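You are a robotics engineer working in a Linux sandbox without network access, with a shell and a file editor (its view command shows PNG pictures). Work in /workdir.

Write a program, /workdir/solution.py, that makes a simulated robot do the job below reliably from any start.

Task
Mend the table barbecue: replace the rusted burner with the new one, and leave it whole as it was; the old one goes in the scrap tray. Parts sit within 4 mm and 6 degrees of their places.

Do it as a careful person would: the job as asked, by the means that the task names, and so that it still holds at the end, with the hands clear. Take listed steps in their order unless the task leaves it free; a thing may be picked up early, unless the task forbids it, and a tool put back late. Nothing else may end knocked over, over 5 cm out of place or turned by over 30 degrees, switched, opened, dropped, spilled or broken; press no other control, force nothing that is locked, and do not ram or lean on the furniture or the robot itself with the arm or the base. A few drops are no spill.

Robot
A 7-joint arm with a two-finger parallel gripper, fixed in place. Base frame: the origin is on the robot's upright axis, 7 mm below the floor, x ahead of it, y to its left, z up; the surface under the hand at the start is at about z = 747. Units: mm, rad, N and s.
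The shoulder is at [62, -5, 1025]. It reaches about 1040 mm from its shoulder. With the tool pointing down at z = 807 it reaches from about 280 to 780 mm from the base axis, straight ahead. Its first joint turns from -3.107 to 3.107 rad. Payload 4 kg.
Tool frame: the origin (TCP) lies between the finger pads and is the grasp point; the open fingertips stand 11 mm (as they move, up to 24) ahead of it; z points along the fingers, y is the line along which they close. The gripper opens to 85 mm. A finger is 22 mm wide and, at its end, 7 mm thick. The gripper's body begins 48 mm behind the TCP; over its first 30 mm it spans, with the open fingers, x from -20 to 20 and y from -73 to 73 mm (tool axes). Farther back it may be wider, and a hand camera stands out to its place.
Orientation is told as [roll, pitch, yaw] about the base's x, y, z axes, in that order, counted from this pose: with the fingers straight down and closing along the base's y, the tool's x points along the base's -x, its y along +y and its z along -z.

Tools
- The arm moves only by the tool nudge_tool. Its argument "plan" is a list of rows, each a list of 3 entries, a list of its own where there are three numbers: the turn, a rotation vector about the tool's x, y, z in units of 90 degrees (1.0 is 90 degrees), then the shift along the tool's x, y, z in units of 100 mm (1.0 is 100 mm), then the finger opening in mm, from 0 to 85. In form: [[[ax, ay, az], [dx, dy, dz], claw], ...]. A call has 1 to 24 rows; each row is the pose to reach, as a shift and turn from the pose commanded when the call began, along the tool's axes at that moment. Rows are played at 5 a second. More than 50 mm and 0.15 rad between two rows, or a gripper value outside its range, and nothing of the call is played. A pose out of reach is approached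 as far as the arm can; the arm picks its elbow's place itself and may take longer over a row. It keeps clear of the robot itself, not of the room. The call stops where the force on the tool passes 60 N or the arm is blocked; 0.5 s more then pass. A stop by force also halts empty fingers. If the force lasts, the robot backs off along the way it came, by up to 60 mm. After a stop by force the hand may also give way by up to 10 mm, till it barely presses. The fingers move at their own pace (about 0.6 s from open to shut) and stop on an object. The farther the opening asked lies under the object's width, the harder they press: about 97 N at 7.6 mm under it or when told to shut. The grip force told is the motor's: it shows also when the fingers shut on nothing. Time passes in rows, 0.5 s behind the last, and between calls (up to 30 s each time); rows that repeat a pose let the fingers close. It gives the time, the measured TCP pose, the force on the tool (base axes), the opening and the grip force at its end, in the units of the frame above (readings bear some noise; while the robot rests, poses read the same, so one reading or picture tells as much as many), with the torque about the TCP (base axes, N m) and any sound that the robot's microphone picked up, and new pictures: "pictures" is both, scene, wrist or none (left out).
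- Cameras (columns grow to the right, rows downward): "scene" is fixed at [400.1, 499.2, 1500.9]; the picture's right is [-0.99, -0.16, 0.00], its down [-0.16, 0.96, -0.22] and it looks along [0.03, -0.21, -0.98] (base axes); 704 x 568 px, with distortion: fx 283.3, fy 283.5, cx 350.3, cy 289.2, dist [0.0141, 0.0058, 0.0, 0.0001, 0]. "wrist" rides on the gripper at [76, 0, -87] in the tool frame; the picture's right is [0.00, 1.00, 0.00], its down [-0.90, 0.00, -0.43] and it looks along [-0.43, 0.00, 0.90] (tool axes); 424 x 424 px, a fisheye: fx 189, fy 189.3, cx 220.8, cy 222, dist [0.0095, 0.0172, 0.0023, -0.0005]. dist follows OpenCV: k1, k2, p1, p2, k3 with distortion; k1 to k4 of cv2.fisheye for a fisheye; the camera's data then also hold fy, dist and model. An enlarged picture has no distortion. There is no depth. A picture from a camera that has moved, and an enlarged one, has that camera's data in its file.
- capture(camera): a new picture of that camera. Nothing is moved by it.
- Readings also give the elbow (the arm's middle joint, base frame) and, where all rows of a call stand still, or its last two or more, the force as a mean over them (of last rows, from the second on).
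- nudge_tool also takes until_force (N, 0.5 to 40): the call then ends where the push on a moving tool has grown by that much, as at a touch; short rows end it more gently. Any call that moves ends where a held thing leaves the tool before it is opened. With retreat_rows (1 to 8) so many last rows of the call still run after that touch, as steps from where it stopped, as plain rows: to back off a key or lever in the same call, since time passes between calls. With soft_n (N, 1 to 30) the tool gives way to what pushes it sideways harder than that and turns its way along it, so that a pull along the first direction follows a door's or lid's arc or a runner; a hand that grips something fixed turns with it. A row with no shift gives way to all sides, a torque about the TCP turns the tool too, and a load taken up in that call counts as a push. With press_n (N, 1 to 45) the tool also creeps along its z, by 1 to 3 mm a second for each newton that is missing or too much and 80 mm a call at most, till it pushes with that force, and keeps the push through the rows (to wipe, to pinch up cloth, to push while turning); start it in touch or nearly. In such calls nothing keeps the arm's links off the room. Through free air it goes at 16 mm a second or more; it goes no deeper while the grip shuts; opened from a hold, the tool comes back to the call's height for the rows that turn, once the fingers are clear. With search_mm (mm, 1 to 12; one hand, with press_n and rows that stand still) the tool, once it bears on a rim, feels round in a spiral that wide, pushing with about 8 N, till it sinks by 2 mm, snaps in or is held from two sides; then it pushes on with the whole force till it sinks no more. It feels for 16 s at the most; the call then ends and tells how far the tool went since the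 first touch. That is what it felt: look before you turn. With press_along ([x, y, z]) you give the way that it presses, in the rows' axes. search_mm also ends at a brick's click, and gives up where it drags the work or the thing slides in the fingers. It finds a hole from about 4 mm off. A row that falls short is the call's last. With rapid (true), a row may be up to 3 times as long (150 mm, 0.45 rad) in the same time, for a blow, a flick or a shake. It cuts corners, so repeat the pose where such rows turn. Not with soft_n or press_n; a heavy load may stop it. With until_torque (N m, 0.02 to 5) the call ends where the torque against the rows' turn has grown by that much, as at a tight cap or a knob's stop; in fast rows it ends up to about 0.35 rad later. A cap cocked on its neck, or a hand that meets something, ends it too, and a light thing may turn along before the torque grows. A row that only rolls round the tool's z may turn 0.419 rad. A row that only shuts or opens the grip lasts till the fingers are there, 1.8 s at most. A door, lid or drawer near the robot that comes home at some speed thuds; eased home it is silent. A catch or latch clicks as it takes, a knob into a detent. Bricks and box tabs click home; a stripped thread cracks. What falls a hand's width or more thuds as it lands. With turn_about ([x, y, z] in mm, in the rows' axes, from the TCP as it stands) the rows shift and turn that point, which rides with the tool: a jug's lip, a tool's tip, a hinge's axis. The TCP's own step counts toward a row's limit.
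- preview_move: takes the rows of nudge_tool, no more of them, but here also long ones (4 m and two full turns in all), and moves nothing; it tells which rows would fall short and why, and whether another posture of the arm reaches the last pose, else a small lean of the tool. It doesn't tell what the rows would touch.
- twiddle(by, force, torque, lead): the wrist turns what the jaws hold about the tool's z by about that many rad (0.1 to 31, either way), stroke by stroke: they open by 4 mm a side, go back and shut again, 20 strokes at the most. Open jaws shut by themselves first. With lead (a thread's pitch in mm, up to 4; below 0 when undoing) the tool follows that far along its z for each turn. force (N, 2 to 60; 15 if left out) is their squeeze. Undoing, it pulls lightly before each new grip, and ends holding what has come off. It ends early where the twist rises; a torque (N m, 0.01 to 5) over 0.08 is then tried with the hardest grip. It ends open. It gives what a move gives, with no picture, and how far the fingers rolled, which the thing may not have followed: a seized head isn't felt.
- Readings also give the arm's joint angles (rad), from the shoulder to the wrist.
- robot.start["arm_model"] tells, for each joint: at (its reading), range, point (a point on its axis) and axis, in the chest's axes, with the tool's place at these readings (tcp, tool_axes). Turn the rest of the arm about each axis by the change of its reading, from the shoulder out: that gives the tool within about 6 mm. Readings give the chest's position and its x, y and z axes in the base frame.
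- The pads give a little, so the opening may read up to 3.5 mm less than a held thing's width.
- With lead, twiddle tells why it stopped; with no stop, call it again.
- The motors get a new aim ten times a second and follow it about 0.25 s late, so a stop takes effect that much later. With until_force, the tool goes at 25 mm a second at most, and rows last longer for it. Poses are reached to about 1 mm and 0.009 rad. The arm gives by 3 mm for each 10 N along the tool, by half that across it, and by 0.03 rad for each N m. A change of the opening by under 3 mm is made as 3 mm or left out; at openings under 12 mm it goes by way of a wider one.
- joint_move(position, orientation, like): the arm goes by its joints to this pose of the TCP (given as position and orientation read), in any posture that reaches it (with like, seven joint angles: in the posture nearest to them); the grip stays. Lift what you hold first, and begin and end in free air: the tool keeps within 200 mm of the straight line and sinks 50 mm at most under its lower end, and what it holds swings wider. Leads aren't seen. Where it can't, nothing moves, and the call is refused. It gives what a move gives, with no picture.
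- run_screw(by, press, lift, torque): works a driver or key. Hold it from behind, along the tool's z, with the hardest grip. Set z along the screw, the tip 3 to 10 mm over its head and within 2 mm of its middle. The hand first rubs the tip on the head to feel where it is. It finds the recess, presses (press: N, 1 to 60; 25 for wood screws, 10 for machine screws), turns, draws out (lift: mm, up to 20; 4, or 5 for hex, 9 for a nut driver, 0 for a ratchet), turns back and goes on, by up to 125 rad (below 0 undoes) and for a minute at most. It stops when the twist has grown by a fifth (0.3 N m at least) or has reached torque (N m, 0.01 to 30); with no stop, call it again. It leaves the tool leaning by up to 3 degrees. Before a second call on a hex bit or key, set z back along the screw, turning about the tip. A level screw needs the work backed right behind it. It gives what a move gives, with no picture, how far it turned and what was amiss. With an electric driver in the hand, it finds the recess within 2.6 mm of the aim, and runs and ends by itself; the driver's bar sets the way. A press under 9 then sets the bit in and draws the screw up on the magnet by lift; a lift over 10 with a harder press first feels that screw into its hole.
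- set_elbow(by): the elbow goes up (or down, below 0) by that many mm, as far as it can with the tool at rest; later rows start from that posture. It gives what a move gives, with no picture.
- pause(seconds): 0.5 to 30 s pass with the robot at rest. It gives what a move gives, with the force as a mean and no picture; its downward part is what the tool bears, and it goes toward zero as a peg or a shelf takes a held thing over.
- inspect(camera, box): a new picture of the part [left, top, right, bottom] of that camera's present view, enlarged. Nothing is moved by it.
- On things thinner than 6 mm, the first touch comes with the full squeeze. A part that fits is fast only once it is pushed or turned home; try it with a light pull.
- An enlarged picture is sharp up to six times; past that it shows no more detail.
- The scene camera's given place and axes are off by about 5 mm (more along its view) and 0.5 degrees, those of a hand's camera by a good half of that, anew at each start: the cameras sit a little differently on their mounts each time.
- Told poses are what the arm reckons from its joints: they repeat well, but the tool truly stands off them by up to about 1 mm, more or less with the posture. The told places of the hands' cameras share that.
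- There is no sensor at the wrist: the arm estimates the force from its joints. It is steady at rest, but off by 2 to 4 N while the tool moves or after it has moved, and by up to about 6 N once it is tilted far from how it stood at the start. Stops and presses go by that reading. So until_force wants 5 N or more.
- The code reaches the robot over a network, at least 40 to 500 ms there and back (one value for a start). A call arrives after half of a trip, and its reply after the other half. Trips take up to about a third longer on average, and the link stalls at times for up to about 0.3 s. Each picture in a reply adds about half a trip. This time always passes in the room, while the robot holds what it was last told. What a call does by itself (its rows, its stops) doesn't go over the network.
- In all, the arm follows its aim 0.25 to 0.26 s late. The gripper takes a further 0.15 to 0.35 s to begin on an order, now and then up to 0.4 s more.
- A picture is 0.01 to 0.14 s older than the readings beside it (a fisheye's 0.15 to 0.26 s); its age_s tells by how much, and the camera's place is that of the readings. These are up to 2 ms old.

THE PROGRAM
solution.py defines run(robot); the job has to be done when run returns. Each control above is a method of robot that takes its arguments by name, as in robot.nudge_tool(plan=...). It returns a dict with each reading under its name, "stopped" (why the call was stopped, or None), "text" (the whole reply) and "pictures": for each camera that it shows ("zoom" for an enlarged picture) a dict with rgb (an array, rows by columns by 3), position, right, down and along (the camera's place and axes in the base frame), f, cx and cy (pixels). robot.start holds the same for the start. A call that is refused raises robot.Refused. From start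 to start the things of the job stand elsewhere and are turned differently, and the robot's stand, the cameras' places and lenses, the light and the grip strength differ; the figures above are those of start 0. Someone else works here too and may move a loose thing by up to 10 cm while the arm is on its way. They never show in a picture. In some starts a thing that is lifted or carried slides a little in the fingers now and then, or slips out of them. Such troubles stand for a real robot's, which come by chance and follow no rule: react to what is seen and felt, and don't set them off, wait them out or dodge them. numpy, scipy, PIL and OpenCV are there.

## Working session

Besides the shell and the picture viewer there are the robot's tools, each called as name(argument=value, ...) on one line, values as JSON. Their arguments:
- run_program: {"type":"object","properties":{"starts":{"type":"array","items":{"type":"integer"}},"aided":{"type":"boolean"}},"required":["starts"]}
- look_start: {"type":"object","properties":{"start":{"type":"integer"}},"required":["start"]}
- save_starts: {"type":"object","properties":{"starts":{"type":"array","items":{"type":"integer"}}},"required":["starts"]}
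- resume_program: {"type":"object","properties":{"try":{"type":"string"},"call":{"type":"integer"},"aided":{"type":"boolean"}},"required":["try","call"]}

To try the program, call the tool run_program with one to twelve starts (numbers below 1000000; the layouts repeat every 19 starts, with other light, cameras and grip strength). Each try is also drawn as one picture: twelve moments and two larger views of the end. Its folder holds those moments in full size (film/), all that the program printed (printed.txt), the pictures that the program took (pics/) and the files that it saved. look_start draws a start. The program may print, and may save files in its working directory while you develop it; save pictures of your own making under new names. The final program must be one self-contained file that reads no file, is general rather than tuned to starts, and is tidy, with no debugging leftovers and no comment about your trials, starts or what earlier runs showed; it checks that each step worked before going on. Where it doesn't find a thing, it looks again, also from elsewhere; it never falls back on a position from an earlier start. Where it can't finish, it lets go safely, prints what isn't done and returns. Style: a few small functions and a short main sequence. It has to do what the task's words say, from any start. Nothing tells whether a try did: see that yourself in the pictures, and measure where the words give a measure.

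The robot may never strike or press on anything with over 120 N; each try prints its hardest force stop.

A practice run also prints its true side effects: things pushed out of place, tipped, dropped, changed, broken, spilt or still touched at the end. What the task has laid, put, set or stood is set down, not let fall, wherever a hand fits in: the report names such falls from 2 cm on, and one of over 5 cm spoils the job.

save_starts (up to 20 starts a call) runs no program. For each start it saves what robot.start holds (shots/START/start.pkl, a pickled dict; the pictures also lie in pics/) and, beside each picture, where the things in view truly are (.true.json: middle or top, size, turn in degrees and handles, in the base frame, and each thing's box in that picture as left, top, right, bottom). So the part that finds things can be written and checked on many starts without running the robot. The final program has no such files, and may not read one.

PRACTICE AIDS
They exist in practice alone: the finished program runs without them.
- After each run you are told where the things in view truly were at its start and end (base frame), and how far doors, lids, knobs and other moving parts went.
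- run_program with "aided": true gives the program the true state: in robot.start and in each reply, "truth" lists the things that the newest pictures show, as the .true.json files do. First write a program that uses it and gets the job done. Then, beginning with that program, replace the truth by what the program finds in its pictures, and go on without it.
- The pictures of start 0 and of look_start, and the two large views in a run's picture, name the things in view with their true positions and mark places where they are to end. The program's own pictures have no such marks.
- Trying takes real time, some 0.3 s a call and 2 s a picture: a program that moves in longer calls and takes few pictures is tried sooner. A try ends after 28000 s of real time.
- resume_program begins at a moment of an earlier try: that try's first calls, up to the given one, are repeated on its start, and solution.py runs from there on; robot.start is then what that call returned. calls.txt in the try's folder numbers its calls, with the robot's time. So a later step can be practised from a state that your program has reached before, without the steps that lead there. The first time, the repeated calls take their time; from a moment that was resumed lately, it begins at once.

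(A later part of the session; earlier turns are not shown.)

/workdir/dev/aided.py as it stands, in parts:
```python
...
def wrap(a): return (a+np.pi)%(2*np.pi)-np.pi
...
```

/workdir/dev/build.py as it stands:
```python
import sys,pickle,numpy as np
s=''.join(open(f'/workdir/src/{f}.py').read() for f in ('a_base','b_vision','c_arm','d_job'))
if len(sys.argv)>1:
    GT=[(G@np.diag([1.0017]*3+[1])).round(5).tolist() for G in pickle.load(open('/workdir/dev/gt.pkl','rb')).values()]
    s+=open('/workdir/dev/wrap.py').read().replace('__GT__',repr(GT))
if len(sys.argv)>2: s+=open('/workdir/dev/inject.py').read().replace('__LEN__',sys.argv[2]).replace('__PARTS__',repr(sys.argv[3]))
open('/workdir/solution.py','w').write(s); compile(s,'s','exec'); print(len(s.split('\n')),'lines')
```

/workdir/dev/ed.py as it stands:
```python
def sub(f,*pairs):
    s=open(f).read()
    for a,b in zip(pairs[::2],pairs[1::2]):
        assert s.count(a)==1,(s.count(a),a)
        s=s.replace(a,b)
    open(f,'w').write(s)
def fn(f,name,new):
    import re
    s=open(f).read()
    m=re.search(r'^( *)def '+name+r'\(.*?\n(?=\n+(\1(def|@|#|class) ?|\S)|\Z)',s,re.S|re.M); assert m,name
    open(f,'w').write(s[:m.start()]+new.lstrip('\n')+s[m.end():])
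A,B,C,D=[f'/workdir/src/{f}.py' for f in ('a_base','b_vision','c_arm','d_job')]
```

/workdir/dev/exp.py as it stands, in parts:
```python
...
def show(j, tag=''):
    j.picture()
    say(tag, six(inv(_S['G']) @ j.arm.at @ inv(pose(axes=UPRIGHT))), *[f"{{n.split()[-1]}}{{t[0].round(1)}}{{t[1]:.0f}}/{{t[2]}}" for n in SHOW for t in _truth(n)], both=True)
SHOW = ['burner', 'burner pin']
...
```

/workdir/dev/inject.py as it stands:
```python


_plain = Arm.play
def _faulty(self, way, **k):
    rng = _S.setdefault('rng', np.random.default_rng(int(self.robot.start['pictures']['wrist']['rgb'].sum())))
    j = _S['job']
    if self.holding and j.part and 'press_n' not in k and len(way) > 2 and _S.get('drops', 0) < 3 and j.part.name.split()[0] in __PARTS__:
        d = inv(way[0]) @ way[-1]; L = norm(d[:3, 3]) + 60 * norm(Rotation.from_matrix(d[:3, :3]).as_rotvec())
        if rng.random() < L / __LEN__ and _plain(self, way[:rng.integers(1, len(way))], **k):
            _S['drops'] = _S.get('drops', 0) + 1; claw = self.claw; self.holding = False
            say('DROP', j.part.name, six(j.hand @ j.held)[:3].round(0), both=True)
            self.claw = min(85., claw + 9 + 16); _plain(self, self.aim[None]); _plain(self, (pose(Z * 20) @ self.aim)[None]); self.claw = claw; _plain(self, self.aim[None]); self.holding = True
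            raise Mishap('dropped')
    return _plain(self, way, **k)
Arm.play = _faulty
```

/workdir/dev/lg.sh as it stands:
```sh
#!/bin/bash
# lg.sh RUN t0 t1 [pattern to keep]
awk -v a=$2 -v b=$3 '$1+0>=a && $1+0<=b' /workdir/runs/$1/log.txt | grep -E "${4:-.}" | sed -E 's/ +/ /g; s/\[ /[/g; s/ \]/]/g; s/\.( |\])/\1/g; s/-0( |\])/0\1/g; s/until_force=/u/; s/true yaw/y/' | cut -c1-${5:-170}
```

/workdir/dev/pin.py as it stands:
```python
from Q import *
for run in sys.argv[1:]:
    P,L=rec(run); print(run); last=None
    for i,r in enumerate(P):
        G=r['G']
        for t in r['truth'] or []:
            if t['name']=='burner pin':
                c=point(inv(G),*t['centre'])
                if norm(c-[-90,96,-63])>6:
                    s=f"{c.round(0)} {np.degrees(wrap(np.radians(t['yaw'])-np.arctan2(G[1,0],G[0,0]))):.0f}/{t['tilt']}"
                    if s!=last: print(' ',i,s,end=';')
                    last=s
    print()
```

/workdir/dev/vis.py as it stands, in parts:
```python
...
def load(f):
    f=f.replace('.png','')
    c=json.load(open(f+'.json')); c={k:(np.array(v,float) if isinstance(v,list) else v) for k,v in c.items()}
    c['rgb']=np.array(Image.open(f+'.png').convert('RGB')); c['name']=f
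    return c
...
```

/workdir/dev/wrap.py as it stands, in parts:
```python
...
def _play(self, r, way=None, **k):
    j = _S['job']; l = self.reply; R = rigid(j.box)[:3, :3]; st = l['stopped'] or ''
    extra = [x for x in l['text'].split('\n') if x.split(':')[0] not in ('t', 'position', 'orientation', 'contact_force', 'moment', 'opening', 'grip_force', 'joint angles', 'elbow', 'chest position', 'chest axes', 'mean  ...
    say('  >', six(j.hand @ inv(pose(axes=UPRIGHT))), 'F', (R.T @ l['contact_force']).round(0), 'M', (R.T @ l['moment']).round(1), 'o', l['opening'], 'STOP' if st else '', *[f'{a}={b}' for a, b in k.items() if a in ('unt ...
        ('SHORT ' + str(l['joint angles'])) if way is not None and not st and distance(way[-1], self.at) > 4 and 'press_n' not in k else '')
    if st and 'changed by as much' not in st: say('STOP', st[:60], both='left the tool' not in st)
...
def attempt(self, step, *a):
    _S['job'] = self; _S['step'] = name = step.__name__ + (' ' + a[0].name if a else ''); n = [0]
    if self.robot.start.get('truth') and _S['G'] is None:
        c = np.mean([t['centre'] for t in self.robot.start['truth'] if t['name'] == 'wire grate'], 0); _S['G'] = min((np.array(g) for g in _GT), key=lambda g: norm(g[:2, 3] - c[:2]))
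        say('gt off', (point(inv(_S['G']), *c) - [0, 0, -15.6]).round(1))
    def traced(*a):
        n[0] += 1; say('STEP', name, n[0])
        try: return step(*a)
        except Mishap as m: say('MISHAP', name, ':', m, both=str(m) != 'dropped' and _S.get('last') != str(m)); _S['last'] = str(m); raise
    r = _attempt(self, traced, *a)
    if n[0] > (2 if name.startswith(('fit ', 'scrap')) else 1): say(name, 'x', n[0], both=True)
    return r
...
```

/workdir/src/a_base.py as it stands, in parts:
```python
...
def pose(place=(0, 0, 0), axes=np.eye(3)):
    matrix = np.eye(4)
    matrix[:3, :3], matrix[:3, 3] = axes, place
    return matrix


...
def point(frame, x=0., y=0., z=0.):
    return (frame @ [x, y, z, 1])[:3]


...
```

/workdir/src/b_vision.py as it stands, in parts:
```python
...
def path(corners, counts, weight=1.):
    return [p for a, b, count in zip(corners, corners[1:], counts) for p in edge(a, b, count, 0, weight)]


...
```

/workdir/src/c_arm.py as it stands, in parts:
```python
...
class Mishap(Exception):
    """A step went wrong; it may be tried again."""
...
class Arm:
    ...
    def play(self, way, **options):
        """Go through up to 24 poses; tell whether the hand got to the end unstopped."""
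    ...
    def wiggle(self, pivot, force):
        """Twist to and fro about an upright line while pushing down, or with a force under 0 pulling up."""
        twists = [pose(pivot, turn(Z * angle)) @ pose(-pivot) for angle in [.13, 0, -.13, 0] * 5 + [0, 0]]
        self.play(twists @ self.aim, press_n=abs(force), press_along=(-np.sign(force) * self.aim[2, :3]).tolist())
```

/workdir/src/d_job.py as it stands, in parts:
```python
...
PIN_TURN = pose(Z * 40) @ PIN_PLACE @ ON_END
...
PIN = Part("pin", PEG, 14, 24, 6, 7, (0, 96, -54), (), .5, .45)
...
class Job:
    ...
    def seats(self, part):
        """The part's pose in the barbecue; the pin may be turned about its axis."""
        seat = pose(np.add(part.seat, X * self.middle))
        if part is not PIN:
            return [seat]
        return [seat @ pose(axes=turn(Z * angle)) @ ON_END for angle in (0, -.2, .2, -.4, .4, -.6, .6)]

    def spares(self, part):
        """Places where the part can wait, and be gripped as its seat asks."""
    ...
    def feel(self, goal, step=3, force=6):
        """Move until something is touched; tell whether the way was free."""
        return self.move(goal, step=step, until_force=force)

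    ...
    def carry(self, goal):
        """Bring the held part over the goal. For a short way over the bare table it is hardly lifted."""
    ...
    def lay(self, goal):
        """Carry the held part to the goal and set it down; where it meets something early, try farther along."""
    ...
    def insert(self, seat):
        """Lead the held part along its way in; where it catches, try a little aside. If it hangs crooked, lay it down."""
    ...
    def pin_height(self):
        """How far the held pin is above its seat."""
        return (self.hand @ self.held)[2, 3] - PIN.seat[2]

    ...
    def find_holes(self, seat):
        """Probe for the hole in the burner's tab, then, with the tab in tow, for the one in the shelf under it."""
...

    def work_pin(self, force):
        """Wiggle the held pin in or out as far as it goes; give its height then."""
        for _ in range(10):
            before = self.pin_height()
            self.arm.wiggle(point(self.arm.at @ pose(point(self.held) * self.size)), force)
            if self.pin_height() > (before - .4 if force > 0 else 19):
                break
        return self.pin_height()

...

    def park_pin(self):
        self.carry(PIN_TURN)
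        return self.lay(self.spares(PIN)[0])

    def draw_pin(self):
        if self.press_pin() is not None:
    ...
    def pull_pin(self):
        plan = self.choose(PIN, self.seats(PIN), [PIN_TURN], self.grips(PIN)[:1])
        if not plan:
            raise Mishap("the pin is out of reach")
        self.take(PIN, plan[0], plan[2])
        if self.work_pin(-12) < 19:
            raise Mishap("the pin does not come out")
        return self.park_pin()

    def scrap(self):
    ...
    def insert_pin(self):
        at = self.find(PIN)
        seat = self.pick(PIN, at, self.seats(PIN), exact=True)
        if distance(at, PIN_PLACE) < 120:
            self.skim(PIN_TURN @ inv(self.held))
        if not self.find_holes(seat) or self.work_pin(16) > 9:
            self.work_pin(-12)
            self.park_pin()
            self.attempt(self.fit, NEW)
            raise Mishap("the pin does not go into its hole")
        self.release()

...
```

```bash
cd /workdir; cat > /tmp/body.py <<'EOF'
j.held = inv(j.hand) @ j.seats(PIN)[0]
SHOW[:] = ['burner pin']
def st(t): show(j, f"{t} {j.arm.claw:.1f} {j.arm.reply['contact_force']} g{j.arm.reply['grip_force']} o{j.arm.reply['opening']} {j.arm.reply['text'].split('heard')[1:]}")
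st('start')
try:
  for k in range(8):
    j.arm.play((pose(Z * 1.5) @ j.arm.aim)[None])
    st('w')
    if j.pin_height() > 30: break
except Mishap as m: print(m)
EOF
python3 dev/exp.py 040_start87 13 PIN /tmp/body.py; grep -o "about [0-9]* N at [0-9.]* mm" -r shots/*/ 2>/dev/null | head; ls shots | head -30; python3 -c "
import pickle,glob
for f in sorted(glob.glob('/workdir/shots/*/start.pkl'))[:2]:
    d=pickle.load(open(f,'rb')); print(d.keys()); print(d['text'][:1500])
"
```

```text
1143 lines
0
1
10
11
12
13
14
15
16
17
18
19
2
26
3
34
4
5
53
6
7
8
9
dict_keys(['stopped', 'text', 't', 'position', 'orientation', 'contact_force', 'moment', 'opening', 'grip_force', 'joint angles', 'elbow', 'chest position', 'chest axes', 'pictures', 'arm_model'])
t: 0.0
position: [433.9, 263.5, 1080.6]
orientation: [0.0, 0.0, 0.0]
contact_force: [0.0, 0.0, 0.0]
moment: [0.0, 0.0, 0.0]
opening: 85.1
grip_force: 0.0
joint angles: [0.461, 0.363, -0.227, 1.309, 0.08, 1.478, 2.461]
elbow: [195.0, 60.9, 1419.1]
chest position: [0.1, -0.0, 1024.9]
chest axes: [[1.0, 0.0002, 0.0], [-0.0002, 1.0, 0.0], [0.0, 0.0, 1.0]]
dict_keys(['stopped', 'text', 't', 'position', 'orientation', 'contact_force', 'moment', 'opening', 'grip_force', 'joint angles', 'elbow', 'chest position', 'chest axes', 'pictures', 'arm_model'])
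t: 0.0
position: [366.7, 310.5, 1060.4]
orientation: [0.0, 0.0, 0.0]
contact_force: [0.0, 0.0, 0.0]
moment: [0.0, 0.0, 0.0]
opening: 85.1
grip_force: 0.0
joint angles: [0.796, 0.307, 0.01, 1.442, -0.003, 1.393, 2.356]
elbow: [153.1, 87.0, 1425.9]
chest position: [-0.2, 0.0, 1024.8]
chest axes: [[1.0, -0.0004, 0.0], [0.0004, 1.0, 0.0], [0.0, 0.0, 1.0]]
```

resume_program(try="040_start87", call=70, aided=true)

```text
start 87: the program ran to its end; ended at 147 s after 19 calls; force stops 0; side effects: tg pin is still touched; picture: runs/043_start87/film.png
truly, at the start (base frame, mm): burner middle [575.0, 317.0, 751.0], turned -64.0 degrees; flame tent middle [293.0, 546.0, 831.0], turned -51.0 degrees; flame tent middle [401.0, 414.0, 831.0], turned -51.0 degrees; wire grate middle [293.0, 546.0, 850.0], turned -51.0 degrees; wire grate middle [401.0, 414.0, 850.0], turned -51.0 degrees; scrap top [626.0, 188.0, 746.0], turned -55.0 degrees; second barbecue dial middle [285.0, 319.0, 801.0], turned to 0.0 degrees (shut 0.0, open 90.0); table barbecue middle [343.0, 476.0, 804.0], turned -51.0 degrees; first barbecue dial middle [177.0, 450.0, 801.0], turned to 0.0 degrees (shut 0.0, open 90.0)
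truly, at the end (base frame, mm): burner middle [575.0, 317.0, 751.0], turned -64.0 degrees; flame tent middle [293.0, 546.0, 831.0], turned -51.0 degrees; flame tent middle [289.0, 545.0, 879.0], turned -19.0 degrees; wire grate middle [293.0, 546.0, 850.0], turned -51.0 degrees; wire grate middle [294.0, 546.0, 862.0], turned -51.0 degrees; burner pin middle [418.0, 343.0, 992.0], turned -51.0 degrees; rusted burner middle [395.0, 409.0, 800.0], turned -51.0 degrees; scrap top [626.0, 188.0, 746.0], turned -55.0 degrees; second barbecue dial middle [285.0, 319.0, 801.0], turned to 0.0 degrees (shut 0.0, open 90.0); table barbecue middle [343.0, 476.0, 804.0], turned -51.0 degrees; first barbecue dial middle [177.0, 450.0, 801.0], turned to 0.0 degrees (shut 0.0, open 90.0); scrap tray middle [626.0, 188.0, 761.0], turned -55.0 degrees; leaflet middle [825.0, 411.0, 873.0], turned -52.0 degrees
truly, parts that move: second barbecue dial turns from 0 (shut) to 90 (open) degrees: 0 at the start, 0 to 0 on the way, 0 at the end; first barbecue dial turns from 0 (shut) to 90 (open) degrees: 0 at the start, 0 to 0 on the way, 0 at the end
133 start 4.2 [-3.7, 2.4, 0.6] g16.4 o13.2 [] [ 89.6  77.  -38.1  45.    0.2   0. ] pin[ 89.5  97.9 -62.9]1/0
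134 w 4.2 [-3.5, 2.4, -3.9] g16.6 o13.2 [] [ 89.5  76.9 -38.   44.9  -0.1   0.1] pin[ 88.9  97.  -62.9]1/0
135 w 4.2 [-4.2, 2.0, -6.9] g16.3 o13.2 [] [ 89.4  77.  -37.9  44.8  -0.2   0.1] pin[ 89.5  97.9 -62.9]1/0
136 w 4.2 [-2.7, 1.2, -7.7] g16.5 o13.2 [] [ 89.6  77.5 -35.1  44.8  -0.2   0.1] pin[ 89.5  97.9 -62.9]1/1
137 w 4.2 [-2.8, 1.2, -8.3] g16.3 o13.2 [] [ 89.7  77.6 -34.7  44.8  -0.2   0.1] pin[ 89.5  97.9 -62.9]1/1
138 w 4.2 [-2.6, -0.2, -7.5] g16.4 o13.2 [] [ 89.7  77.8 -32.2  44.8  -0.2   0.1] pin[ 89.5  97.9 -59.8]1/1
140 w 4.2 [-1.0, 0.8, -2.1] g16.5 o13.2 [] [ 89.1  78.5 -26.   45.3  -0.3   0.1] pin[ 89.5  97.9 -53.5]1/3
141 w 4.2 [-0.6, 2.0, 3.2] g16.1 o13.2 [] [ 89.5  76.9 -26.   45.4  -0.2   0.1] pin[ 88.9  97.  -53.5]1/1
143 w 4.2 [-3.2, 2.4, -2.3] g16.4 o13.2 [] [ 89.5  76.9 -25.3  45.   -0.1   0.1] pin[ 89.7  96.4 -52.4]1/0
147 END grate[-89   1  -3]-0/0 tent[-92  -4  15]32/0 burner[ 284   77 -120]-13/0 pin[159 -33 134]-0/42 burner[ 90  -8 -68]-0/0 tray[ 423   33 -109]-4/0
```

```bash
cd /workdir; cat > /tmp/body.py <<'EOF'
j.held = inv(j.hand) @ j.seats(PIN)[0]
SHOW[:] = ['burner pin']
def st(t): show(j, f"{t} {j.arm.claw:.1f} {j.arm.reply['contact_force']} g{j.arm.reply['grip_force']} o{j.arm.reply['opening']} {j.arm.reply['text'].split('heard')[1:]}")
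st('start')
try:
  for k in range(3):
    j.arm.play(np.array([j.arm.aim] * 8), press_n=12, press_along=(j.arm.aim[2, :3]).tolist())
    st('w')
    if j.pin_height() > 30: break
except Mishap as m: print(m); st('x')
EOF
python3 dev/exp.py 040_start87 13 PIN /tmp/body.py
```

```text
1143 lines
```

resume_program(try="040_start87", call=70, aided=true)

```text
start 87: the program ran to its end; ended at 140 s after 7 calls; force stops 0; side effects: none; picture: runs/044_start87/film.png
truly, at the start (base frame, mm): burner middle [575.0, 317.0, 751.0], turned -64.0 degrees; flame tent middle [293.0, 546.0, 831.0], turned -51.0 degrees; flame tent middle [401.0, 414.0, 831.0], turned -51.0 degrees; wire grate middle [293.0, 546.0, 850.0], turned -51.0 degrees; wire grate middle [401.0, 414.0, 850.0], turned -51.0 degrees; scrap top [626.0, 188.0, 746.0], turned -55.0 degrees; second barbecue dial middle [285.0, 319.0, 801.0], turned to 0.0 degrees (shut 0.0, open 90.0); table barbecue middle [343.0, 476.0, 804.0], turned -51.0 degrees; first barbecue dial middle [177.0, 450.0, 801.0], turned to 0.0 degrees (shut 0.0, open 90.0)
truly, at the end (base frame, mm): burner middle [575.0, 317.0, 751.0], turned -64.0 degrees; flame tent middle [293.0, 546.0, 831.0], turned -51.0 degrees; flame tent middle [289.0, 545.0, 879.0], turned -19.0 degrees; wire grate middle [293.0, 546.0, 850.0], turned -51.0 degrees; wire grate middle [294.0, 546.0, 862.0], turned -51.0 degrees; burner pin middle [473.0, 473.0, 808.0], turned -43.0 degrees; rusted burner middle [395.0, 409.0, 800.0], turned -51.0 degrees; scrap top [626.0, 188.0, 746.0], turned -55.0 degrees; second barbecue dial middle [285.0, 319.0, 801.0], turned to 0.0 degrees (shut 0.0, open 90.0); table barbecue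 middle [343.0, 476.0, 804.0], turned -51.0 degrees; first barbecue dial middle [177.0, 450.0, 801.0], turned to 0.0 degrees (shut 0.0, open 90.0); scrap tray middle [626.0, 188.0, 761.0], turned -55.0 degrees
truly, parts that move: second barbecue dial turns from 0 (shut) to 90 (open) degrees: 0 at the start, 0 to 0 on the way, 0 at the end; first barbecue dial turns from 0 (shut) to 90 (open) degrees: 0 at the start, 0 to 0 on the way, 0 at the end
133 start 4.2 [-3.7, 2.4, 0.6] g16.4 o13.2 [] [ 89.6  77.  -38.1  45.    0.2   0. ] pin[ 89.5  97.9 -62.9]1/0
135 w 4.2 [-3.4, 0.5, -8.3] g16.4 o13.2 [] [ 89.4  77.7 -24.7  44.8  -0.2   0.1] pin[ 88.7  98.5 -59.8]8/4
the part slipped out
137 x 4.2 [-2.5, 2.3, 2.1] g0.1 o4.0 [] [ 89.4  77.8 -11.6  45.2  -0.2   0.1] pin[ 89.5  97.9 -59.8]8/1
140 END grate[-89   1  -3]-0/0 tent[-92  -4  15]32/0 burner[ 284   77 -120]-13/0 pin[ 90  98 -60]8/1 burner[ 90  -8 -68]-0/0 tray[ 423   33 -109]-4/0
```

```bash
cd /workdir; cat > /tmp/body.py <<'EOF'
j.held = inv(j.hand) @ j.seats(PIN)[0]
SHOW[:] = ['burner pin']
def st(t): show(j, f"{t} {j.arm.reply['contact_force']} o{j.arm.reply['opening']} {j.arm.reply['text'].split('heard')[1:]}")
try:
  for k in range(3):
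    r = j.feel(pose(Z * 7) @ j.hand, .5, 13)
    st(f'w{r}')
except Mishap as m: print(m); st('x')
EOF
python3 dev/exp.py 040_start87 13 PIN /tmp/body.py
```

```text
1143 lines
```

resume_program(try="040_start87", call=70, aided=true)

```text
start 87: the program ran to its end; ended at 146 s after 8 calls; force stops 0; side effects: tg pin is still touched; picture: runs/045_start87/film.png
truly, at the start (base frame, mm): burner middle [575.0, 317.0, 751.0], turned -64.0 degrees; flame tent middle [293.0, 546.0, 831.0], turned -51.0 degrees; flame tent middle [401.0, 414.0, 831.0], turned -51.0 degrees; wire grate middle [293.0, 546.0, 850.0], turned -51.0 degrees; wire grate middle [401.0, 414.0, 850.0], turned -51.0 degrees; scrap top [626.0, 188.0, 746.0], turned -55.0 degrees; second barbecue dial middle [285.0, 319.0, 801.0], turned to 0.0 degrees (shut 0.0, open 90.0); table barbecue middle [343.0, 476.0, 804.0], turned -51.0 degrees; first barbecue dial middle [177.0, 450.0, 801.0], turned to 0.0 degrees (shut 0.0, open 90.0)
truly, at the end (base frame, mm): burner middle [575.0, 317.0, 751.0], turned -64.0 degrees; flame tent middle [293.0, 546.0, 831.0], turned -51.0 degrees; flame tent middle [289.0, 545.0, 879.0], turned -19.0 degrees; wire grate middle [293.0, 546.0, 850.0], turned -51.0 degrees; wire grate middle [294.0, 546.0, 862.0], turned -51.0 degrees; burner pin middle [417.0, 342.0, 995.0], turned -51.0 degrees; rusted burner middle [395.0, 408.0, 800.0], turned -51.0 degrees; scrap top [626.0, 188.0, 746.0], turned -55.0 degrees; second barbecue dial middle [285.0, 319.0, 801.0], turned to 0.0 degrees (shut 0.0, open 90.0); table barbecue middle [343.0, 476.0, 804.0], turned -51.0 degrees; first barbecue dial middle [177.0, 450.0,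 801.0], turned to 0.0 degrees (shut 0.0, open 90.0); scrap tray middle [626.0, 188.0, 761.0], turned -55.0 degrees
truly, parts that move: second barbecue dial turns from 0 (shut) to 90 (open) degrees: 0 at the start, 0 to 0 on the way, 0 at the end; first barbecue dial turns from 0 (shut) to 90 (open) degrees: 0 at the start, 0 to 0 on the way, 0 at the end
136 wTrue [-2.4, 2.4, -8.2] o13.2 [] [ 89.7  77.7 -33.6  44.8  -0.2   0.1] pin[ 89.5  97.9 -59.8]1/1
139 wTrue [-0.7, 1.5, -0.1] o13.2 [] [ 89.4  78.  -27.2  45.   -0.5   0.3] pin[ 89.5  97.9 -53.5]1/2
143 wTrue [-4.1, 0.8, -0.6] o13.2 [': pop'] [ 89.4  78.3 -19.4  45.   -0.5   0.3] pin[ 89.5  97.9 -46.1]1/2
146 END grate[-89   1  -3]-0/0 tent[-92  -4  15]32/0 burner[ 284   77 -120]-13/0 pin[159 -35 137]1/47 burner[ 90  -9 -68]-0/0 tray[ 423   33 -109]-4/0
```

```bash
cd /workdir; grep -n "STEP" runs/040_start89/log.txt | tail -14; dev/lg.sh 040_start89 270 420 'press_n|STOP|STEP|MISHAP|released|PEG|STEEL' 200 | head -70
```

```text
115: 194.4 STEP scrap 2
126: 202.5 STEP fit new burner 1
155: 256.3 STEP fit new burner 2
163: 262.1 STEP fit_pin 1
178: 294.7 STEP fit_pin 2
215: 373.3 STEP fit_pin 3
250: 452.2 STEP fit_pin 4
278: 517.0 STEP fit_pin 5
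307: 583.6 STEP fit_pin 6
341: 669.3 STEP fit_pin 7
350: 685.8 STEP fit flame tent 1
378: 719.5 STEP fit flame tent 2
383: 725.0 STEP fit grate 1
406: 751.0 STEP fit grate 2
 270.0 PEG [30, 31] 3000 0.67 [-308.6 -104.9 -123.1 0 -0.5 -178.8] ERR [-1.7 -1.3 -1.1] y -179.1 tilt 90 0.2s
 270.0 PEG [30, 31] 1500 0.67 [-308.6 -105 -121.6 0 0 -178.8] ERR [-1.7 -1.4 0.5] y -179.1 tilt 90 0.1s
 291.9 MISHAP fit_pin : the fingers missed the pin
 294.7 STEP fit_pin 2
 310.4 PEG [32, 33] 3000 0.01 [-312.3 -100.5 -121.7 0 0 155.6] ERR [-88.7 14.6 0.4] y -10.1 tilt 90 0.2s
 310.4 PEG [32, 33] 20000 0.65 [-223.4 -116.3 -121.6 0 0.2 169.8] ERR [-1.9 -0.5 0.4] y -10.1 tilt 90 0.2s
 310.4 PEG [32, 33] 1500 0.65 [-223.4 -116.2 -121.6 0 0 169.7] ERR [-2 -0.5 0.5] y -10.1 tilt 90 0.1s
 314.8 PEG [34, 35] 3000 0.64 [-222.1 -117.5 -124.9 0.1 0.6 169.5] ERR [-0.7 -1.8 -2.8] y -10.1 tilt 90 0.2s
 314.8 PEG [34, 35] 1500 0.61 [-222.6 -117.1 -121.6 0 0 169.5] ERR [-1.1 -1.4 0.5] y -10.1 tilt 90 0.1s
 356.0 > [97.8 75.8 -18.2 44.9 -0.1 0] F [1 -1 2] M [0 0.1 0.3] o 12.9 STOP u5 
 359.7 > [89.1 75.2 -22.8 45 -0.1 0] F [0 -2 3] M [0.1 0 0.2] o 12.9 STOP u5 
 364.8 > [89.3 75.6 -32.1 45.7 0.2 0] F [0 -7 16] M [0.3 -0.2 0] o 12.9 press_n=16 
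 369.8 > [89 75.8 -32.6 46.2 -0.1 0.1] F [2 -6 16] M [0.3 0.1 0.2] o 12.9 press_n=16 
 373.3 released
 373.3 STEP fit_pin 3
 389.6 > [89.4 92.2 -9.9 0.4 0.2 -0.3] F [1 -1 1] M [0.1 0.1 0] o 0.0 STOP u12 
 392.8 > [88.3 95.8 -9.5 0.9 0.1 0.4] F [1 -2 2] M [0.2 0.1 0] o 0.0 STOP u26 
 397.4 > [87.1 99.3 -9.6 1.7 0.3 0] F [2 -3 4] M [0.1 0.1 0] o 0.0 STOP u40 
```

```bash
cd /workdir; dev/lg.sh 040_start89 345 690 '>|STEP|MISHAP|released|STEEL' 200 | grep -E "press_n|STOP|STEP|STEEL|released"; dev/lg.sh 040_start89 250 263 'STEEL'; cd dev; python3 pin.py 040_start89 2>&1 | tail -12
```

```text
 356.0 > [97.8 75.8 -18.2 44.9 -0.1 0] F [1 -1 2] M [0 0.1 0.3] o 12.9 STOP u5 
 359.7 > [89.1 75.2 -22.8 45 -0.1 0] F [0 -2 3] M [0.1 0 0.2] o 12.9 STOP u5 
 364.8 > [89.3 75.6 -32.1 45.7 0.2 0] F [0 -7 16] M [0.3 -0.2 0] o 12.9 press_n=16 
 369.8 > [89 75.8 -32.6 46.2 -0.1 0.1] F [2 -6 16] M [0.3 0.1 0.2] o 12.9 press_n=16 
 373.3 released
 373.3 STEP fit_pin 3
 389.6 > [89.4 92.2 -9.9 0.4 0.2 -0.3] F [1 -1 1] M [0.1 0.1 0] o 0.0 STOP u12 
 392.8 > [88.3 95.8 -9.5 0.9 0.1 0.4] F [1 -2 2] M [0.2 0.1 0] o 0.0 STOP u26 
 397.4 > [87.1 99.3 -9.6 1.7 0.3 0] F [2 -3 4] M [0.1 0.1 0] o 0.0 STOP u40 
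 421.2 > [90.2 76.4 48 44.9 -0.1 -0.1] F [0 -2 2] M [0.2 -0.1 0] o 13.2 press_n=12 
 436.8 > [-310.1 -121.4 -102.3 -0.2 69 -166.2] F [0 -1 3] M [0 -0.1 0] o 13.2 STOP u5 
 440.1 released
 452.2 STEP fit_pin 4
 499.0 > [98.1 77.4 -20.7 45.5 -0.3 0.2] F [1 -1 2] M [0 0.1 0.1] o 12.9 STOP u5 
 502.9 > [90.6 76.1 -25.3 44.6 0 0] F [1 0 4] M [0.1 -0.1 0.1] o 12.9 STOP u5 
 507.9 > [89.7 76.1 -34.7 45.5 -0.4 -0.1] F [3 -5 15] M [0.4 -0.1 0.1] o 12.9 press_n=16 
 512.9 > [89.8 76.2 -35.1 45.6 -0.1 -0.3] F [3 -5 16] M [0.4 -0.3 -0.1] o 12.9 press_n=16 
 517.0 released
 517.0 STEP fit_pin 5
 534.4 > [89.2 92.6 -9.9 0.2 0.5 0.2] F [-2 -1 3] M [0.1 -0.3 0] o 0.0 STOP u12 
 537.7 > [88.6 95.9 -9.5 1 0.3 0.1] F [-1 -1 4] M [0 -0.3 0.1] o 0.0 STOP u26 
 542.1 > [87.2 99.4 -9.3 2.1 0.5 0.1] F [0 -2 6] M [0.2 -0.2 0] o 0.0 STOP u40 
 564.3 > [90.4 76.4 49.1 44.8 0.2 0.2] F [0 -1 2] M [0 0 0.1] o 12.9 press_n=12 
 580.4 > [-309.9 -122.3 -101.8 0.4 68.9 -166.1] F [1 -1 3] M [0.1 0 0.2] o 12.9 STOP u5 
 583.6 released
 583.6 STEP fit_pin 6
 641.3 > [97.9 74.8 -19.4 45.5 -0.1 0.1] F [0 -2 2] M [0.1 -0.1 0.1] o 12.9 STOP u5 
 645.6 > [90.6 73.6 -23.7 44.5 0.3 -0.2] F [1 0 2] M [0.2 0.2 0.1] o 12.9 STOP u5 
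 650.6 > [89.8 74.9 -33.3 45.8 0 -0.4] F [1 -6 16] M [0.4 -0.1 0] o 12.9 press_n=16 
 655.6 > [89.6 75.5 -33.8 45.9 0.2 -0.3] F [0 -2 16] M [0.2 -0.2 -0.1] o 12.9 press_n=16 
 660.6 > [89.5 75.6 -37.5 45.8 0.2 -0.2] F [1 -3 14] M [0.3 0 0.1] o 12.9 press_n=16 heard: snap 
 665.6 > [89.6 75.3 -37.6 46 0.3 -0.3] F [1 -4 16] M [0.5 0 -0.1] o 12.9 press_n=16 
 669.3 released
 669.3 STEP fit_pin 7
 685.8 > [89.4 92.7 -14.8 0.4 0.1 0.1] F [0 -1 1] M [0.2 0.1 -0.1] o 0.0 STOP u12 
 685.8 STEP fit flame tent 1
 251.4 STEEL [27] 1500 0.45 [89.7 -8 -68.8 -0.4 -0.1 0.2] ERR [-0.7 1.6 -0.4] y -1.1 tilt 0 0.2s
 262.1 STEEL [28, 29] 3000 0.31 [89.2 -9.3 -67.7 -0.2 0.1 -0.3] ERR [-1 1.8 0.7] y -1.1 tilt 0 0.4s
 262.1 STEEL [28, 29] 20000 0.31 [89.2 -9.2 -68.1 -0.1 0.1 -0.3] ERR [-1.1 1.8 0.3] y -1.1 tilt 0 0.7s
 262.1 STEEL [28, 29] 30000 0.31 [89.2 -9.2 -68 -0.1 0.1 -0.3] ERR [-1.1 1.8 0.4] y -1.1 tilt 0 0.9s
 262.1 STEEL [28, 29] 20000 0.31 [89.3 -9.3 -67.5 -0.4 0.1 -0.2] ERR [-0.9 1.8 1] y -1.1 tilt 0 0.7s
040_start89
  13 [ 90.  96. -63.] -0/0;  30 [-307.  -95. -122.] -179/90;  32 [-220. -107. -122.] -10/90;  36 [ 90.  95. -35.] 118/1;  37 [-307. -100. -122.] -0/90;  40 [ 88.  97. -32.] 116/1;  41 [-308.  -99. -122.] 1/90;  43 [ 91.  96. -33.] 115/2;  44 [ 91.  96. -63.] 115/1;
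```

```bash
cd /workdir/dev && cat > /tmp/e2.py <<'EOF'
import sys; sys.path.insert(0,'/workdir/dev')
from ed import *
fn(D,'work_pin','''
    def wiggle_pin(self, force):
        self.arm.wiggle(point(self.arm.at @ pose(point(self.held) * self.size)), force)
        return self.pin_height()

    def work_pin_in(self):
        """Wiggle the held pin down, ever harder until it snaps home; tell whether it is through both holes."""
        for force in 16, 16, 16, 22, 22, 28, 28:
            before, height = self.pin_height(), self.wiggle_pin(force)
            if "snap" in self.arm.reply["text"] or height < -2 or height > max(9, before - .4):
                break
        return height < 9

    def work_pin_out(self):
        """Pull the held pin out, slowly at first so that it doesn't slide in the fingers, and lay it on the table."""
        self.feel(pose(Z * 11) @ self.hand, .5, 11)
        if all(self.wiggle_pin(-12) < 19 for _ in range(10)):
            raise Mishap("the pin does not come out")
        self.carry(PIN_TURN)
        return self.lay(self.spares(PIN)[0])
''')
sub(D,'''    def park_pin(self):
        self.carry(PIN_TURN)
        return self.lay(self.spares(PIN)[0])

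''','',
'''        if self.work_pin(-12) < 19:
            raise Mishap("the pin does not come out")
        return self.park_pin()
''','''        return self.work_pin_out()
''',
'''        if not self.find_holes(seat) or self.work_pin(16) > 9:
            self.work_pin(-12)
            self.park_pin()
''','''        if not (self.find_holes(seat) and self.work_pin_in()):
            self.work_pin_out()
''')
sub('/workdir/dev/wrap.py',"name.startswith(('fit ', 'scrap'))","name.startswith(('fit', 'scrap'))",
"'o', l['opening'], ","'o', l['opening'], f\"g{l['grip_force']:.0f}\" if l['grip_force'] > 3 else '', ")
EOF
python3 /tmp/e2.py; cd ..; python3 dev/build.py dev
```

```text
1147 lines
```

run_program(starts=[87,89,98,101,102,103,104,105], aided=true)

```text
start 87: the program ran to its end; ended at 444 s after 240 calls; force stops 0; side effects: none; picture: runs/046_start87/film.png
truly, at the start (base frame, mm): burner middle [575.0, 317.0, 751.0], turned -64.0 degrees; flame tent middle [293.0, 546.0, 831.0], turned -51.0 degrees; flame tent middle [401.0, 414.0, 831.0], turned -51.0 degrees; wire grate middle [293.0, 546.0, 850.0], turned -51.0 degrees; wire grate middle [401.0, 414.0, 850.0], turned -51.0 degrees; scrap top [626.0, 188.0, 746.0], turned -55.0 degrees; second barbecue dial middle [285.0, 319.0, 801.0], turned to 0.0 degrees (shut 0.0, open 90.0); table barbecue middle [343.0, 476.0, 804.0], turned -51.0 degrees; first barbecue dial middle [177.0, 450.0, 801.0], turned to 0.0 degrees (shut 0.0, open 90.0)
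truly, at the end (base frame, mm): flame tent middle [293.0, 546.0, 831.0], turned -51.0 degrees; flame tent middle [403.0, 413.0, 831.0], turned -51.0 degrees; wire grate middle [293.0, 546.0, 850.0], turned -51.0 degrees; wire grate middle [402.0, 414.0, 850.0], turned -51.0 degrees; rusted burner middle [626.0, 186.0, 755.0], turned -54.0 degrees; scrap top [626.0, 188.0, 746.0], turned -55.0 degrees; second barbecue dial middle [285.0, 319.0, 801.0], turned to 0.0 degrees (shut 0.0, open 90.0); table barbecue middle [343.0, 476.0, 804.0], turned -51.0 degrees; first barbecue dial middle [177.0, 450.0, 801.0], turned to 0.0 degrees (shut 0.0, open 90.0); scrap tray middle [626.0, 188.0, 761.0], turned -55.0 degrees; leaflet middle [825.0, 411.0, 873.0], turned -52.0 degrees
truly, parts that move: second barbecue dial turns from 0 (shut) to 90 (open) degrees: 0 at the start, 0 to 0 on the way, 0 at the end; first barbecue dial turns from 0 (shut) to 90 (open) degrees: 0 at the start, 0 to 0 on the way, 0 at the end
444 END grate[ 90   1 -16]-0/0 tent[ 92   1 -36]-0/0 burner[ 90  -9 -68]-0/0 burner[ 425   31 -116]-3/0 tray[ 423   33 -109]-4/0

start 89: the program ran to its end; ended at 499 s after 292 calls; force stops 0; side effects: none; picture: runs/046_start89/film.png
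truly, at the start (base frame, mm): burner middle [444.0, 475.0, 747.0], turned 139.0 degrees; flame tent middle [168.0, 656.0, 825.0], turned -40.0 degrees; flame tent middle [296.0, 548.0, 825.0], turned -40.0 degrees; wire grate middle [168.0, 656.0, 843.0], turned -40.0 degrees; wire grate middle [296.0, 548.0, 843.0], turned -40.0 degrees; scrap top [524.0, 349.0, 742.0], turned -39.0 degrees; second barbecue dial middle [202.0, 435.0, 795.0], turned to -0.0 degrees (shut 0.0, open 90.0); scrap tray middle [524.0, 349.0, 756.0], turned -39.0 degrees; table barbecue middle [229.0, 598.0, 798.0], turned -40.0 degrees
truly, at the end (base frame, mm): flame tent middle [168.0, 654.0, 825.0], turned -41.0 degrees; flame tent middle [294.0, 545.0, 825.0], turned -42.0 degrees; wire grate middle [168.0, 654.0, 843.0], turned -41.0 degrees; wire grate middle [295.0, 546.0, 843.0], turned -41.0 degrees; rusted burner middle [525.0, 351.0, 751.0], turned -40.0 degrees; scrap top [524.0, 349.0, 742.0], turned -39.0 degrees; table barbecue middle [228.0, 595.0, 798.0], turned -41.0 degrees; scrap tray middle [524.0, 349.0, 756.0], turned -39.0 degrees; leaflet middle [636.0, 654.0, 875.0], turned -47.0 degrees
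truly, parts that move: second barbecue dial turns from 0 (shut) to 90 (open) degrees: -0 at the start, -0 to -0 on the way, 0 at the end; first barbecue dial turns from 0 (shut) to 90 (open) degrees: -0 at the start, -0 to -0 on the way, 0 at the end
416 MISHAP fit flame tent : the flame tent does not go in
462 fit flame tent x 3
499 END grate[ 90  -3 -16]-1/0 tent[ 90  -4 -35]-2/0 burner[ 90 -13 -68]-1/0 burner[ 414   -5 -115]-0/0 tray[ 414   -7 -109]1/0

start 98: the program ran to its end; ended at 461 s after 231 calls; force stops 0; side effects: none; picture: runs/046_start98/film.png
truly, at the start (base frame, mm): burner middle [495.0, 405.0, 754.0], turned 129.0 degrees; flame tent middle [241.0, 642.0, 839.0], turned -49.0 degrees; flame tent middle [361.0, 506.0, 839.0], turned -49.0 degrees; wire grate middle [241.0, 642.0, 859.0], turned -49.0 degrees; wire grate middle [361.0, 506.0, 859.0], turned -49.0 degrees; scrap top [562.0, 267.0, 748.0], turned -39.0 degrees; first barbecue dial middle [121.0, 536.0, 806.0], turned to 0.0 degrees (shut 0.0, open 90.0); second barbecue dial middle [241.0, 400.0, 806.0], turned to 0.0 degrees (shut 0.0, open 90.0); table barbecue middle [296.0, 570.0, 809.0], turned -49.0 degrees
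truly, at the end (base frame, mm): flame tent middle [241.0, 642.0, 839.0], turned -49.0 degrees; flame tent middle [360.0, 505.0, 839.0], turned -49.0 degrees; wire grate middle [241.0, 642.0, 859.0], turned -49.0 degrees; wire grate middle [361.0, 506.0, 859.0], turned -48.0 degrees; rusted burner middle [560.0, 266.0, 758.0], turned -39.0 degrees; scrap top [562.0, 267.0, 748.0], turned -39.0 degrees; second barbecue dial middle [241.0, 400.0, 806.0], turned to 0.0 degrees (shut 0.0, open 90.0); table barbecue middle [296.0, 570.0, 809.0], turned -49.0 degrees; first barbecue dial middle [121.0, 536.0, 806.0], turned to 0.0 degrees (shut 0.0, open 90.0); scrap tray middle [562.0, 267.0, 762.0], turned -39.0 degrees; leaflet middle [760.0, 524.0, 879.0], turned -42.0 degrees
truly, parts that move: first barbecue dial turns from 0 (shut) to 90 (open) degrees: 0 at the start, 0 to 0 on the way, 0 at the end; second barbecue dial turns from 0 (shut) to 90 (open) degrees: 0 at the start, 0 to 0 on the way, 0 at the end
461 END grate[ 90   0 -15]1/0 tent[ 90  -1 -35]-0/0 burner[ 90  -9 -69]-0/0 burner[ 398   -9 -115]10/0 tray[ 399   -7 -111]10/0

start 101: the program ran to its end; ended at 530 s after 263 calls; force stops 0; side effects: none; picture: runs/046_start101/film.png
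truly, at the start (base frame, mm): burner middle [441.0, 391.0, 802.0], turned -91.0 degrees; burner middle [532.0, 45.0, 749.0], turned 85.0 degrees; flame tent middle [450.0, 391.0, 836.0], turned -91.0 degrees; flame tent middle [446.0, 205.0, 836.0], turned -91.0 degrees; wire grate middle [450.0, 391.0, 857.0], turned -91.0 degrees; wire grate middle [446.0, 205.0, 857.0], turned -91.0 degrees; scrap top [491.0, -94.0, 743.0], turned -96.0 degrees; scrap tray middle [491.0, -94.0, 757.0], turned -96.0 degrees; leaflet middle [792.0, -55.0, 863.0], turned -86.0 degrees; second barbecue dial middle [282.0, 209.0, 803.0], turned to 0.0 degrees (shut 0.0, open 90.0)
truly, at the end (base frame, mm): flame tent middle [450.0, 391.0, 836.0], turned -91.0 degrees; flame tent middle [445.0, 205.0, 836.0], turned -91.0 degrees; wire grate middle [450.0, 391.0, 857.0], turned -91.0 degrees; wire grate middle [447.0, 205.0, 857.0], turned -91.0 degrees; rusted burner middle [491.0, -95.0, 753.0], turned -96.0 degrees; scrap top [491.0, -94.0, 743.0], turned -96.0 degrees; second barbecue dial middle [282.0, 209.0, 803.0], turned to 0.0 degrees (shut 0.0, open 90.0); table barbecue middle [442.0, 298.0, 806.0], turned -91.0 degrees; first barbecue dial middle [287.0, 394.0, 803.0], turned to 0.0 degrees (shut 0.0, open 90.0); scrap tray middle [491.0, -94.0, 757.0], turned -96.0 degrees
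truly, parts that move: second barbecue dial turns from 0 (shut) to 90 (open) degrees: 0 at the start, 0 to 0 on the way, 0 at the end; first barbecue dial turns from 0 (shut) to 90 (open) degrees: 0 at the start, 0 to 0 on the way, 0 at the end
280 MISHAP fit new burner : the new burner needs a new grip
357 fit new burner x 3
530 END grate[ 90   1 -15]0/0 tent[ 90  -1 -36]0/0 burner[ 90  -7 -68]0/0 burner[ 379   50 -116]-5/0 tray[ 378   50 -112]-5/0

start 102: the program ran to its end; ended at 499 s after 257 calls; force stops 0; side effects: none; picture: runs/046_start102/film.png
truly, at the start (base frame, mm): burner middle [450.0, 294.0, 806.0], turned -93.0 degrees; burner middle [503.0, -15.0, 756.0], turned -98.0 degrees; flame tent middle [459.0, 293.0, 839.0], turned -93.0 degrees; flame tent middle [450.0, 116.0, 839.0], turned -93.0 degrees; wire grate middle [459.0, 293.0, 858.0], turned -93.0 degrees; wire grate middle [450.0, 116.0, 858.0], turned -93.0 degrees; scrap top [452.0, -153.0, 750.0], turned -80.0 degrees; first barbecue dial middle [303.0, 301.0, 807.0], turned to 0.0 degrees (shut 0.0, open 90.0); table barbecue middle [449.0, 205.0, 810.0], turned -93.0 degrees; second barbecue dial middle [294.0, 123.0, 807.0], turned to 0.0 degrees (shut 0.0, open 90.0)
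truly, at the end (base frame, mm): burner middle [450.0, 294.0, 806.0], turned -93.0 degrees; flame tent middle [459.0, 294.0, 839.0], turned -93.0 degrees; flame tent middle [449.0, 117.0, 839.0], turned -93.0 degrees; wire grate middle [459.0, 294.0, 858.0], turned -93.0 degrees; wire grate middle [451.0, 116.0, 858.0], turned -93.0 degrees; rusted burner middle [454.0, -153.0, 760.0], turned -79.0 degrees; scrap top [452.0, -153.0, 750.0], turned -80.0 degrees; second barbecue dial middle [294.0, 124.0, 807.0], turned to 0.0 degrees (shut 0.0, open 90.0); table barbecue middle [449.0, 205.0, 810.0], turned -93.0 degrees; scrap tray middle [452.0, -153.0, 764.0], turned -80.0 degrees; first barbecue dial middle [303.0, 301.0, 807.0], turned to 0.0 degrees (shut 0.0, open 90.0)
truly, parts that move: first barbecue dial turns from 0 (shut) to 90 (open) degrees: 0 at the start, 0 to 0 on the way, 0 at the end; second barbecue dial turns from 0 (shut) to 90 (open) degrees: 0 at the start, 0 to 0 on the way, 0 at the end
270 MISHAP fit new burner : the new burner needs a new grip
320 fit new burner x 3
499 END grate[ 90   1 -16]-0/0 tent[ 89  -1 -35]-0/0 burner[ 88  -9 -68]-0/0 burner[ 361   17 -115]14/0 tray[ 361   15 -111]13/0

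start 103: the program ran to its end; ended at 565 s after 257 calls; force stops 0; side effects: none; picture: runs/046_start103/film.png
truly, at the start (base frame, mm): burner middle [449.0, 281.0, 755.0], turned 139.0 degrees; flame tent middle [267.0, 568.0, 839.0], turned -49.0 degrees; flame tent middle [384.0, 433.0, 839.0], turned -49.0 degrees; wire grate middle [267.0, 568.0, 859.0], turned -49.0 degrees; wire grate middle [384.0, 433.0, 859.0], turned -49.0 degrees; scrap top [572.0, 198.0, 750.0], turned -58.0 degrees; second barbecue dial middle [265.0, 330.0, 807.0], turned to 0.0 degrees (shut 0.0, open 90.0); first barbecue dial middle [148.0, 465.0, 807.0], turned to 0.0 degrees (shut 0.0, open 90.0); table barbecue middle [321.0, 497.0, 810.0], turned -49.0 degrees
truly, at the end (base frame, mm): flame tent middle [267.0, 568.0, 839.0], turned -49.0 degrees; flame tent middle [386.0, 433.0, 839.0], turned -49.0 degrees; wire grate middle [267.0, 568.0, 859.0], turned -49.0 degrees; wire grate middle [385.0, 433.0, 859.0], turned -49.0 degrees; rusted burner middle [573.0, 197.0, 760.0], turned -57.0 degrees; scrap top [572.0, 198.0, 750.0], turned -58.0 degrees; second barbecue dial middle [265.0, 330.0, 807.0], turned to 0.0 degrees (shut 0.0, open 90.0); table barbecue middle [321.0, 497.0, 810.0], turned -49.0 degrees; first barbecue dial middle [148.0, 465.0, 807.0], turned to 0.0 degrees (shut 0.0, open 90.0); scrap tray middle [572.0, 198.0, 765.0], turned -58.0 degrees; leaflet middle [739.0, 504.0, 875.0], turned -59.0 degrees
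truly, parts that move: second barbecue dial turns from 0 (shut) to 90 (open) degrees: 0 at the start, 0 to 0 on the way, 0 at the end; first barbecue dial turns from 0 (shut) to 90 (open) degrees: 0 at the start, 0 to 0 on the way, 0 at the end
285 MISHAP fit new burner : the new burner needs a new grip
371 fit new burner x 3
564 END grate[ 90   1 -15]0/0 tent[ 91   1 -35]0/0 burner[ 90  -7 -69]0/0 burner[ 393  -12 -115]-8/0 tray[ 392  -12 -110]-9/0

start 104: the program ran to its end; ended at 487 s after 253 calls; force stops 0; side effects: none; picture: runs/046_start104/film.png
truly, at the start (base frame, mm): burner middle [677.0, -140.0, 807.0], turned -131.0 degrees; burner middle [408.0, -357.0, 753.0], turned -125.0 degrees; flame tent middle [684.0, -146.0, 842.0], turned -131.0 degrees; flame tent middle [559.0, -288.0, 842.0], turned -131.0 degrees; wire grate middle [684.0, -146.0, 862.0], turned -131.0 degrees; wire grate middle [559.0, -288.0, 862.0], turned -131.0 degrees; scrap top [349.0, -481.0, 747.0], turned -129.0 degrees; second barbecue dial middle [434.0, -179.0, 808.0], turned to 0.0 degrees (shut 0.0, open 90.0); scrap tray middle [349.0, -481.0, 762.0], turned -129.0 degrees
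truly, at the end (base frame, mm): burner middle [677.0, -140.0, 807.0], turned -131.0 degrees; flame tent middle [684.0, -146.0, 842.0], turned -131.0 degrees; flame tent middle [558.0, -289.0, 842.0], turned -131.0 degrees; wire grate middle [684.0, -146.0, 862.0], turned -131.0 degrees; wire grate middle [560.0, -290.0, 862.0], turned -131.0 degrees; rusted burner middle [349.0, -483.0, 757.0], turned -129.0 degrees; scrap top [349.0, -481.0, 747.0], turned -129.0 degrees; second barbecue dial middle [434.0, -179.0, 808.0], turned to 0.0 degrees (shut 0.0, open 90.0); table barbecue middle [617.0, -213.0, 811.0], turned -131.0 degrees; scrap tray middle [349.0, -481.0, 762.0], turned -129.0 degrees; leaflet middle [671.0, -634.0, 875.0], turned -125.0 degrees
truly, parts that move: second barbecue dial turns from 0 (shut) to 90 (open) degrees: 0 at the start, 0 to 0 on the way, 0 at the end; first barbecue dial turns from 0 (shut) to 90 (open) degrees: 0 at the start, 0 to 0 on the way, 0 at the end
261 MISHAP fit new burner : the new burner needs a new grip
310 fit new burner x 3
486 END grate[ 91   2 -16]0/0 tent[ 91   0 -35]0/0 burner[ 91  -8 -68]0/0 burner[ 360  -28 -116]2/0 tray[ 359  -30 -111]2/0

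start 105: the program ran to its end; ended at 591 s after 282 calls; force stops 0; side effects: none; picture: runs/046_start105/film.png
truly, at the start (base frame, mm): burner middle [433.0, 244.0, 804.0], turned -90.0 degrees; burner middle [412.0, -89.0, 754.0], turned 104.0 degrees; flame tent middle [441.0, 244.0, 838.0], turned -90.0 degrees; flame tent middle [440.0, 64.0, 838.0], turned -90.0 degrees; wire grate middle [441.0, 244.0, 857.0], turned -90.0 degrees; wire grate middle [440.0, 64.0, 857.0], turned -90.0 degrees; rusted burner middle [431.0, 64.0, 804.0], turned -90.0 degrees; scrap top [391.0, -262.0, 748.0], turned -101.0 degrees; first barbecue dial middle [283.0, 245.0, 805.0], turned to 0.0 degrees (shut 0.0, open 90.0); table barbecue middle [434.0, 154.0, 808.0], turned -90.0 degrees; second barbecue dial middle [282.0, 66.0, 805.0], turned to 0.0 degrees (shut 0.0, open 90.0)
truly, at the end (base frame, mm): burner middle [433.0, 244.0, 804.0], turned -90.0 degrees; burner middle [431.0, 64.0, 804.0], turned -90.0 degrees; flame tent middle [441.0, 244.0, 838.0], turned -90.0 degrees; flame tent middle [440.0, 64.0, 838.0], turned -91.0 degrees; wire grate middle [441.0, 244.0, 857.0], turned -90.0 degrees; wire grate middle [441.0, 64.0, 857.0], turned -90.0 degrees; rusted burner middle [392.0, -262.0, 758.0], turned -101.0 degrees; scrap top [391.0, -262.0, 748.0], turned -101.0 degrees; second barbecue dial middle [282.0, 65.0, 805.0], turned to 0.0 degrees (shut 0.0, open 90.0); table barbecue middle [434.0, 154.0, 808.0], turned -90.0 degrees; first barbecue dial middle [283.0, 245.0, 805.0], turned to 0.0 degrees (shut 0.0, open 90.0); scrap tray middle [391.0, -262.0, 762.0], turned -101.0 degrees
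truly, parts that move: first barbecue dial turns from 0 (shut) to 90 (open) degrees: 0 at the start, 0 to 0 on the way, 0 at the end; second barbecue dial turns from 0 (shut) to 90 (open) degrees: 0 at the start, 0 to 0 on the way, 0 at the end
275 MISHAP fit new burner : the new burner needs a new grip
356 fit new burner x 3
389 MISHAP fit_pin : the fingers missed the pin
491 fit_pin x 3
590 END grate[ 90   1 -16]0/0 tent[ 90   0 -35]-1/0 burner[ 90  -9 -69]0/0 burner[ 416  -46 -115]-11/0 tray[ 416  -47 -111]-11/0
```

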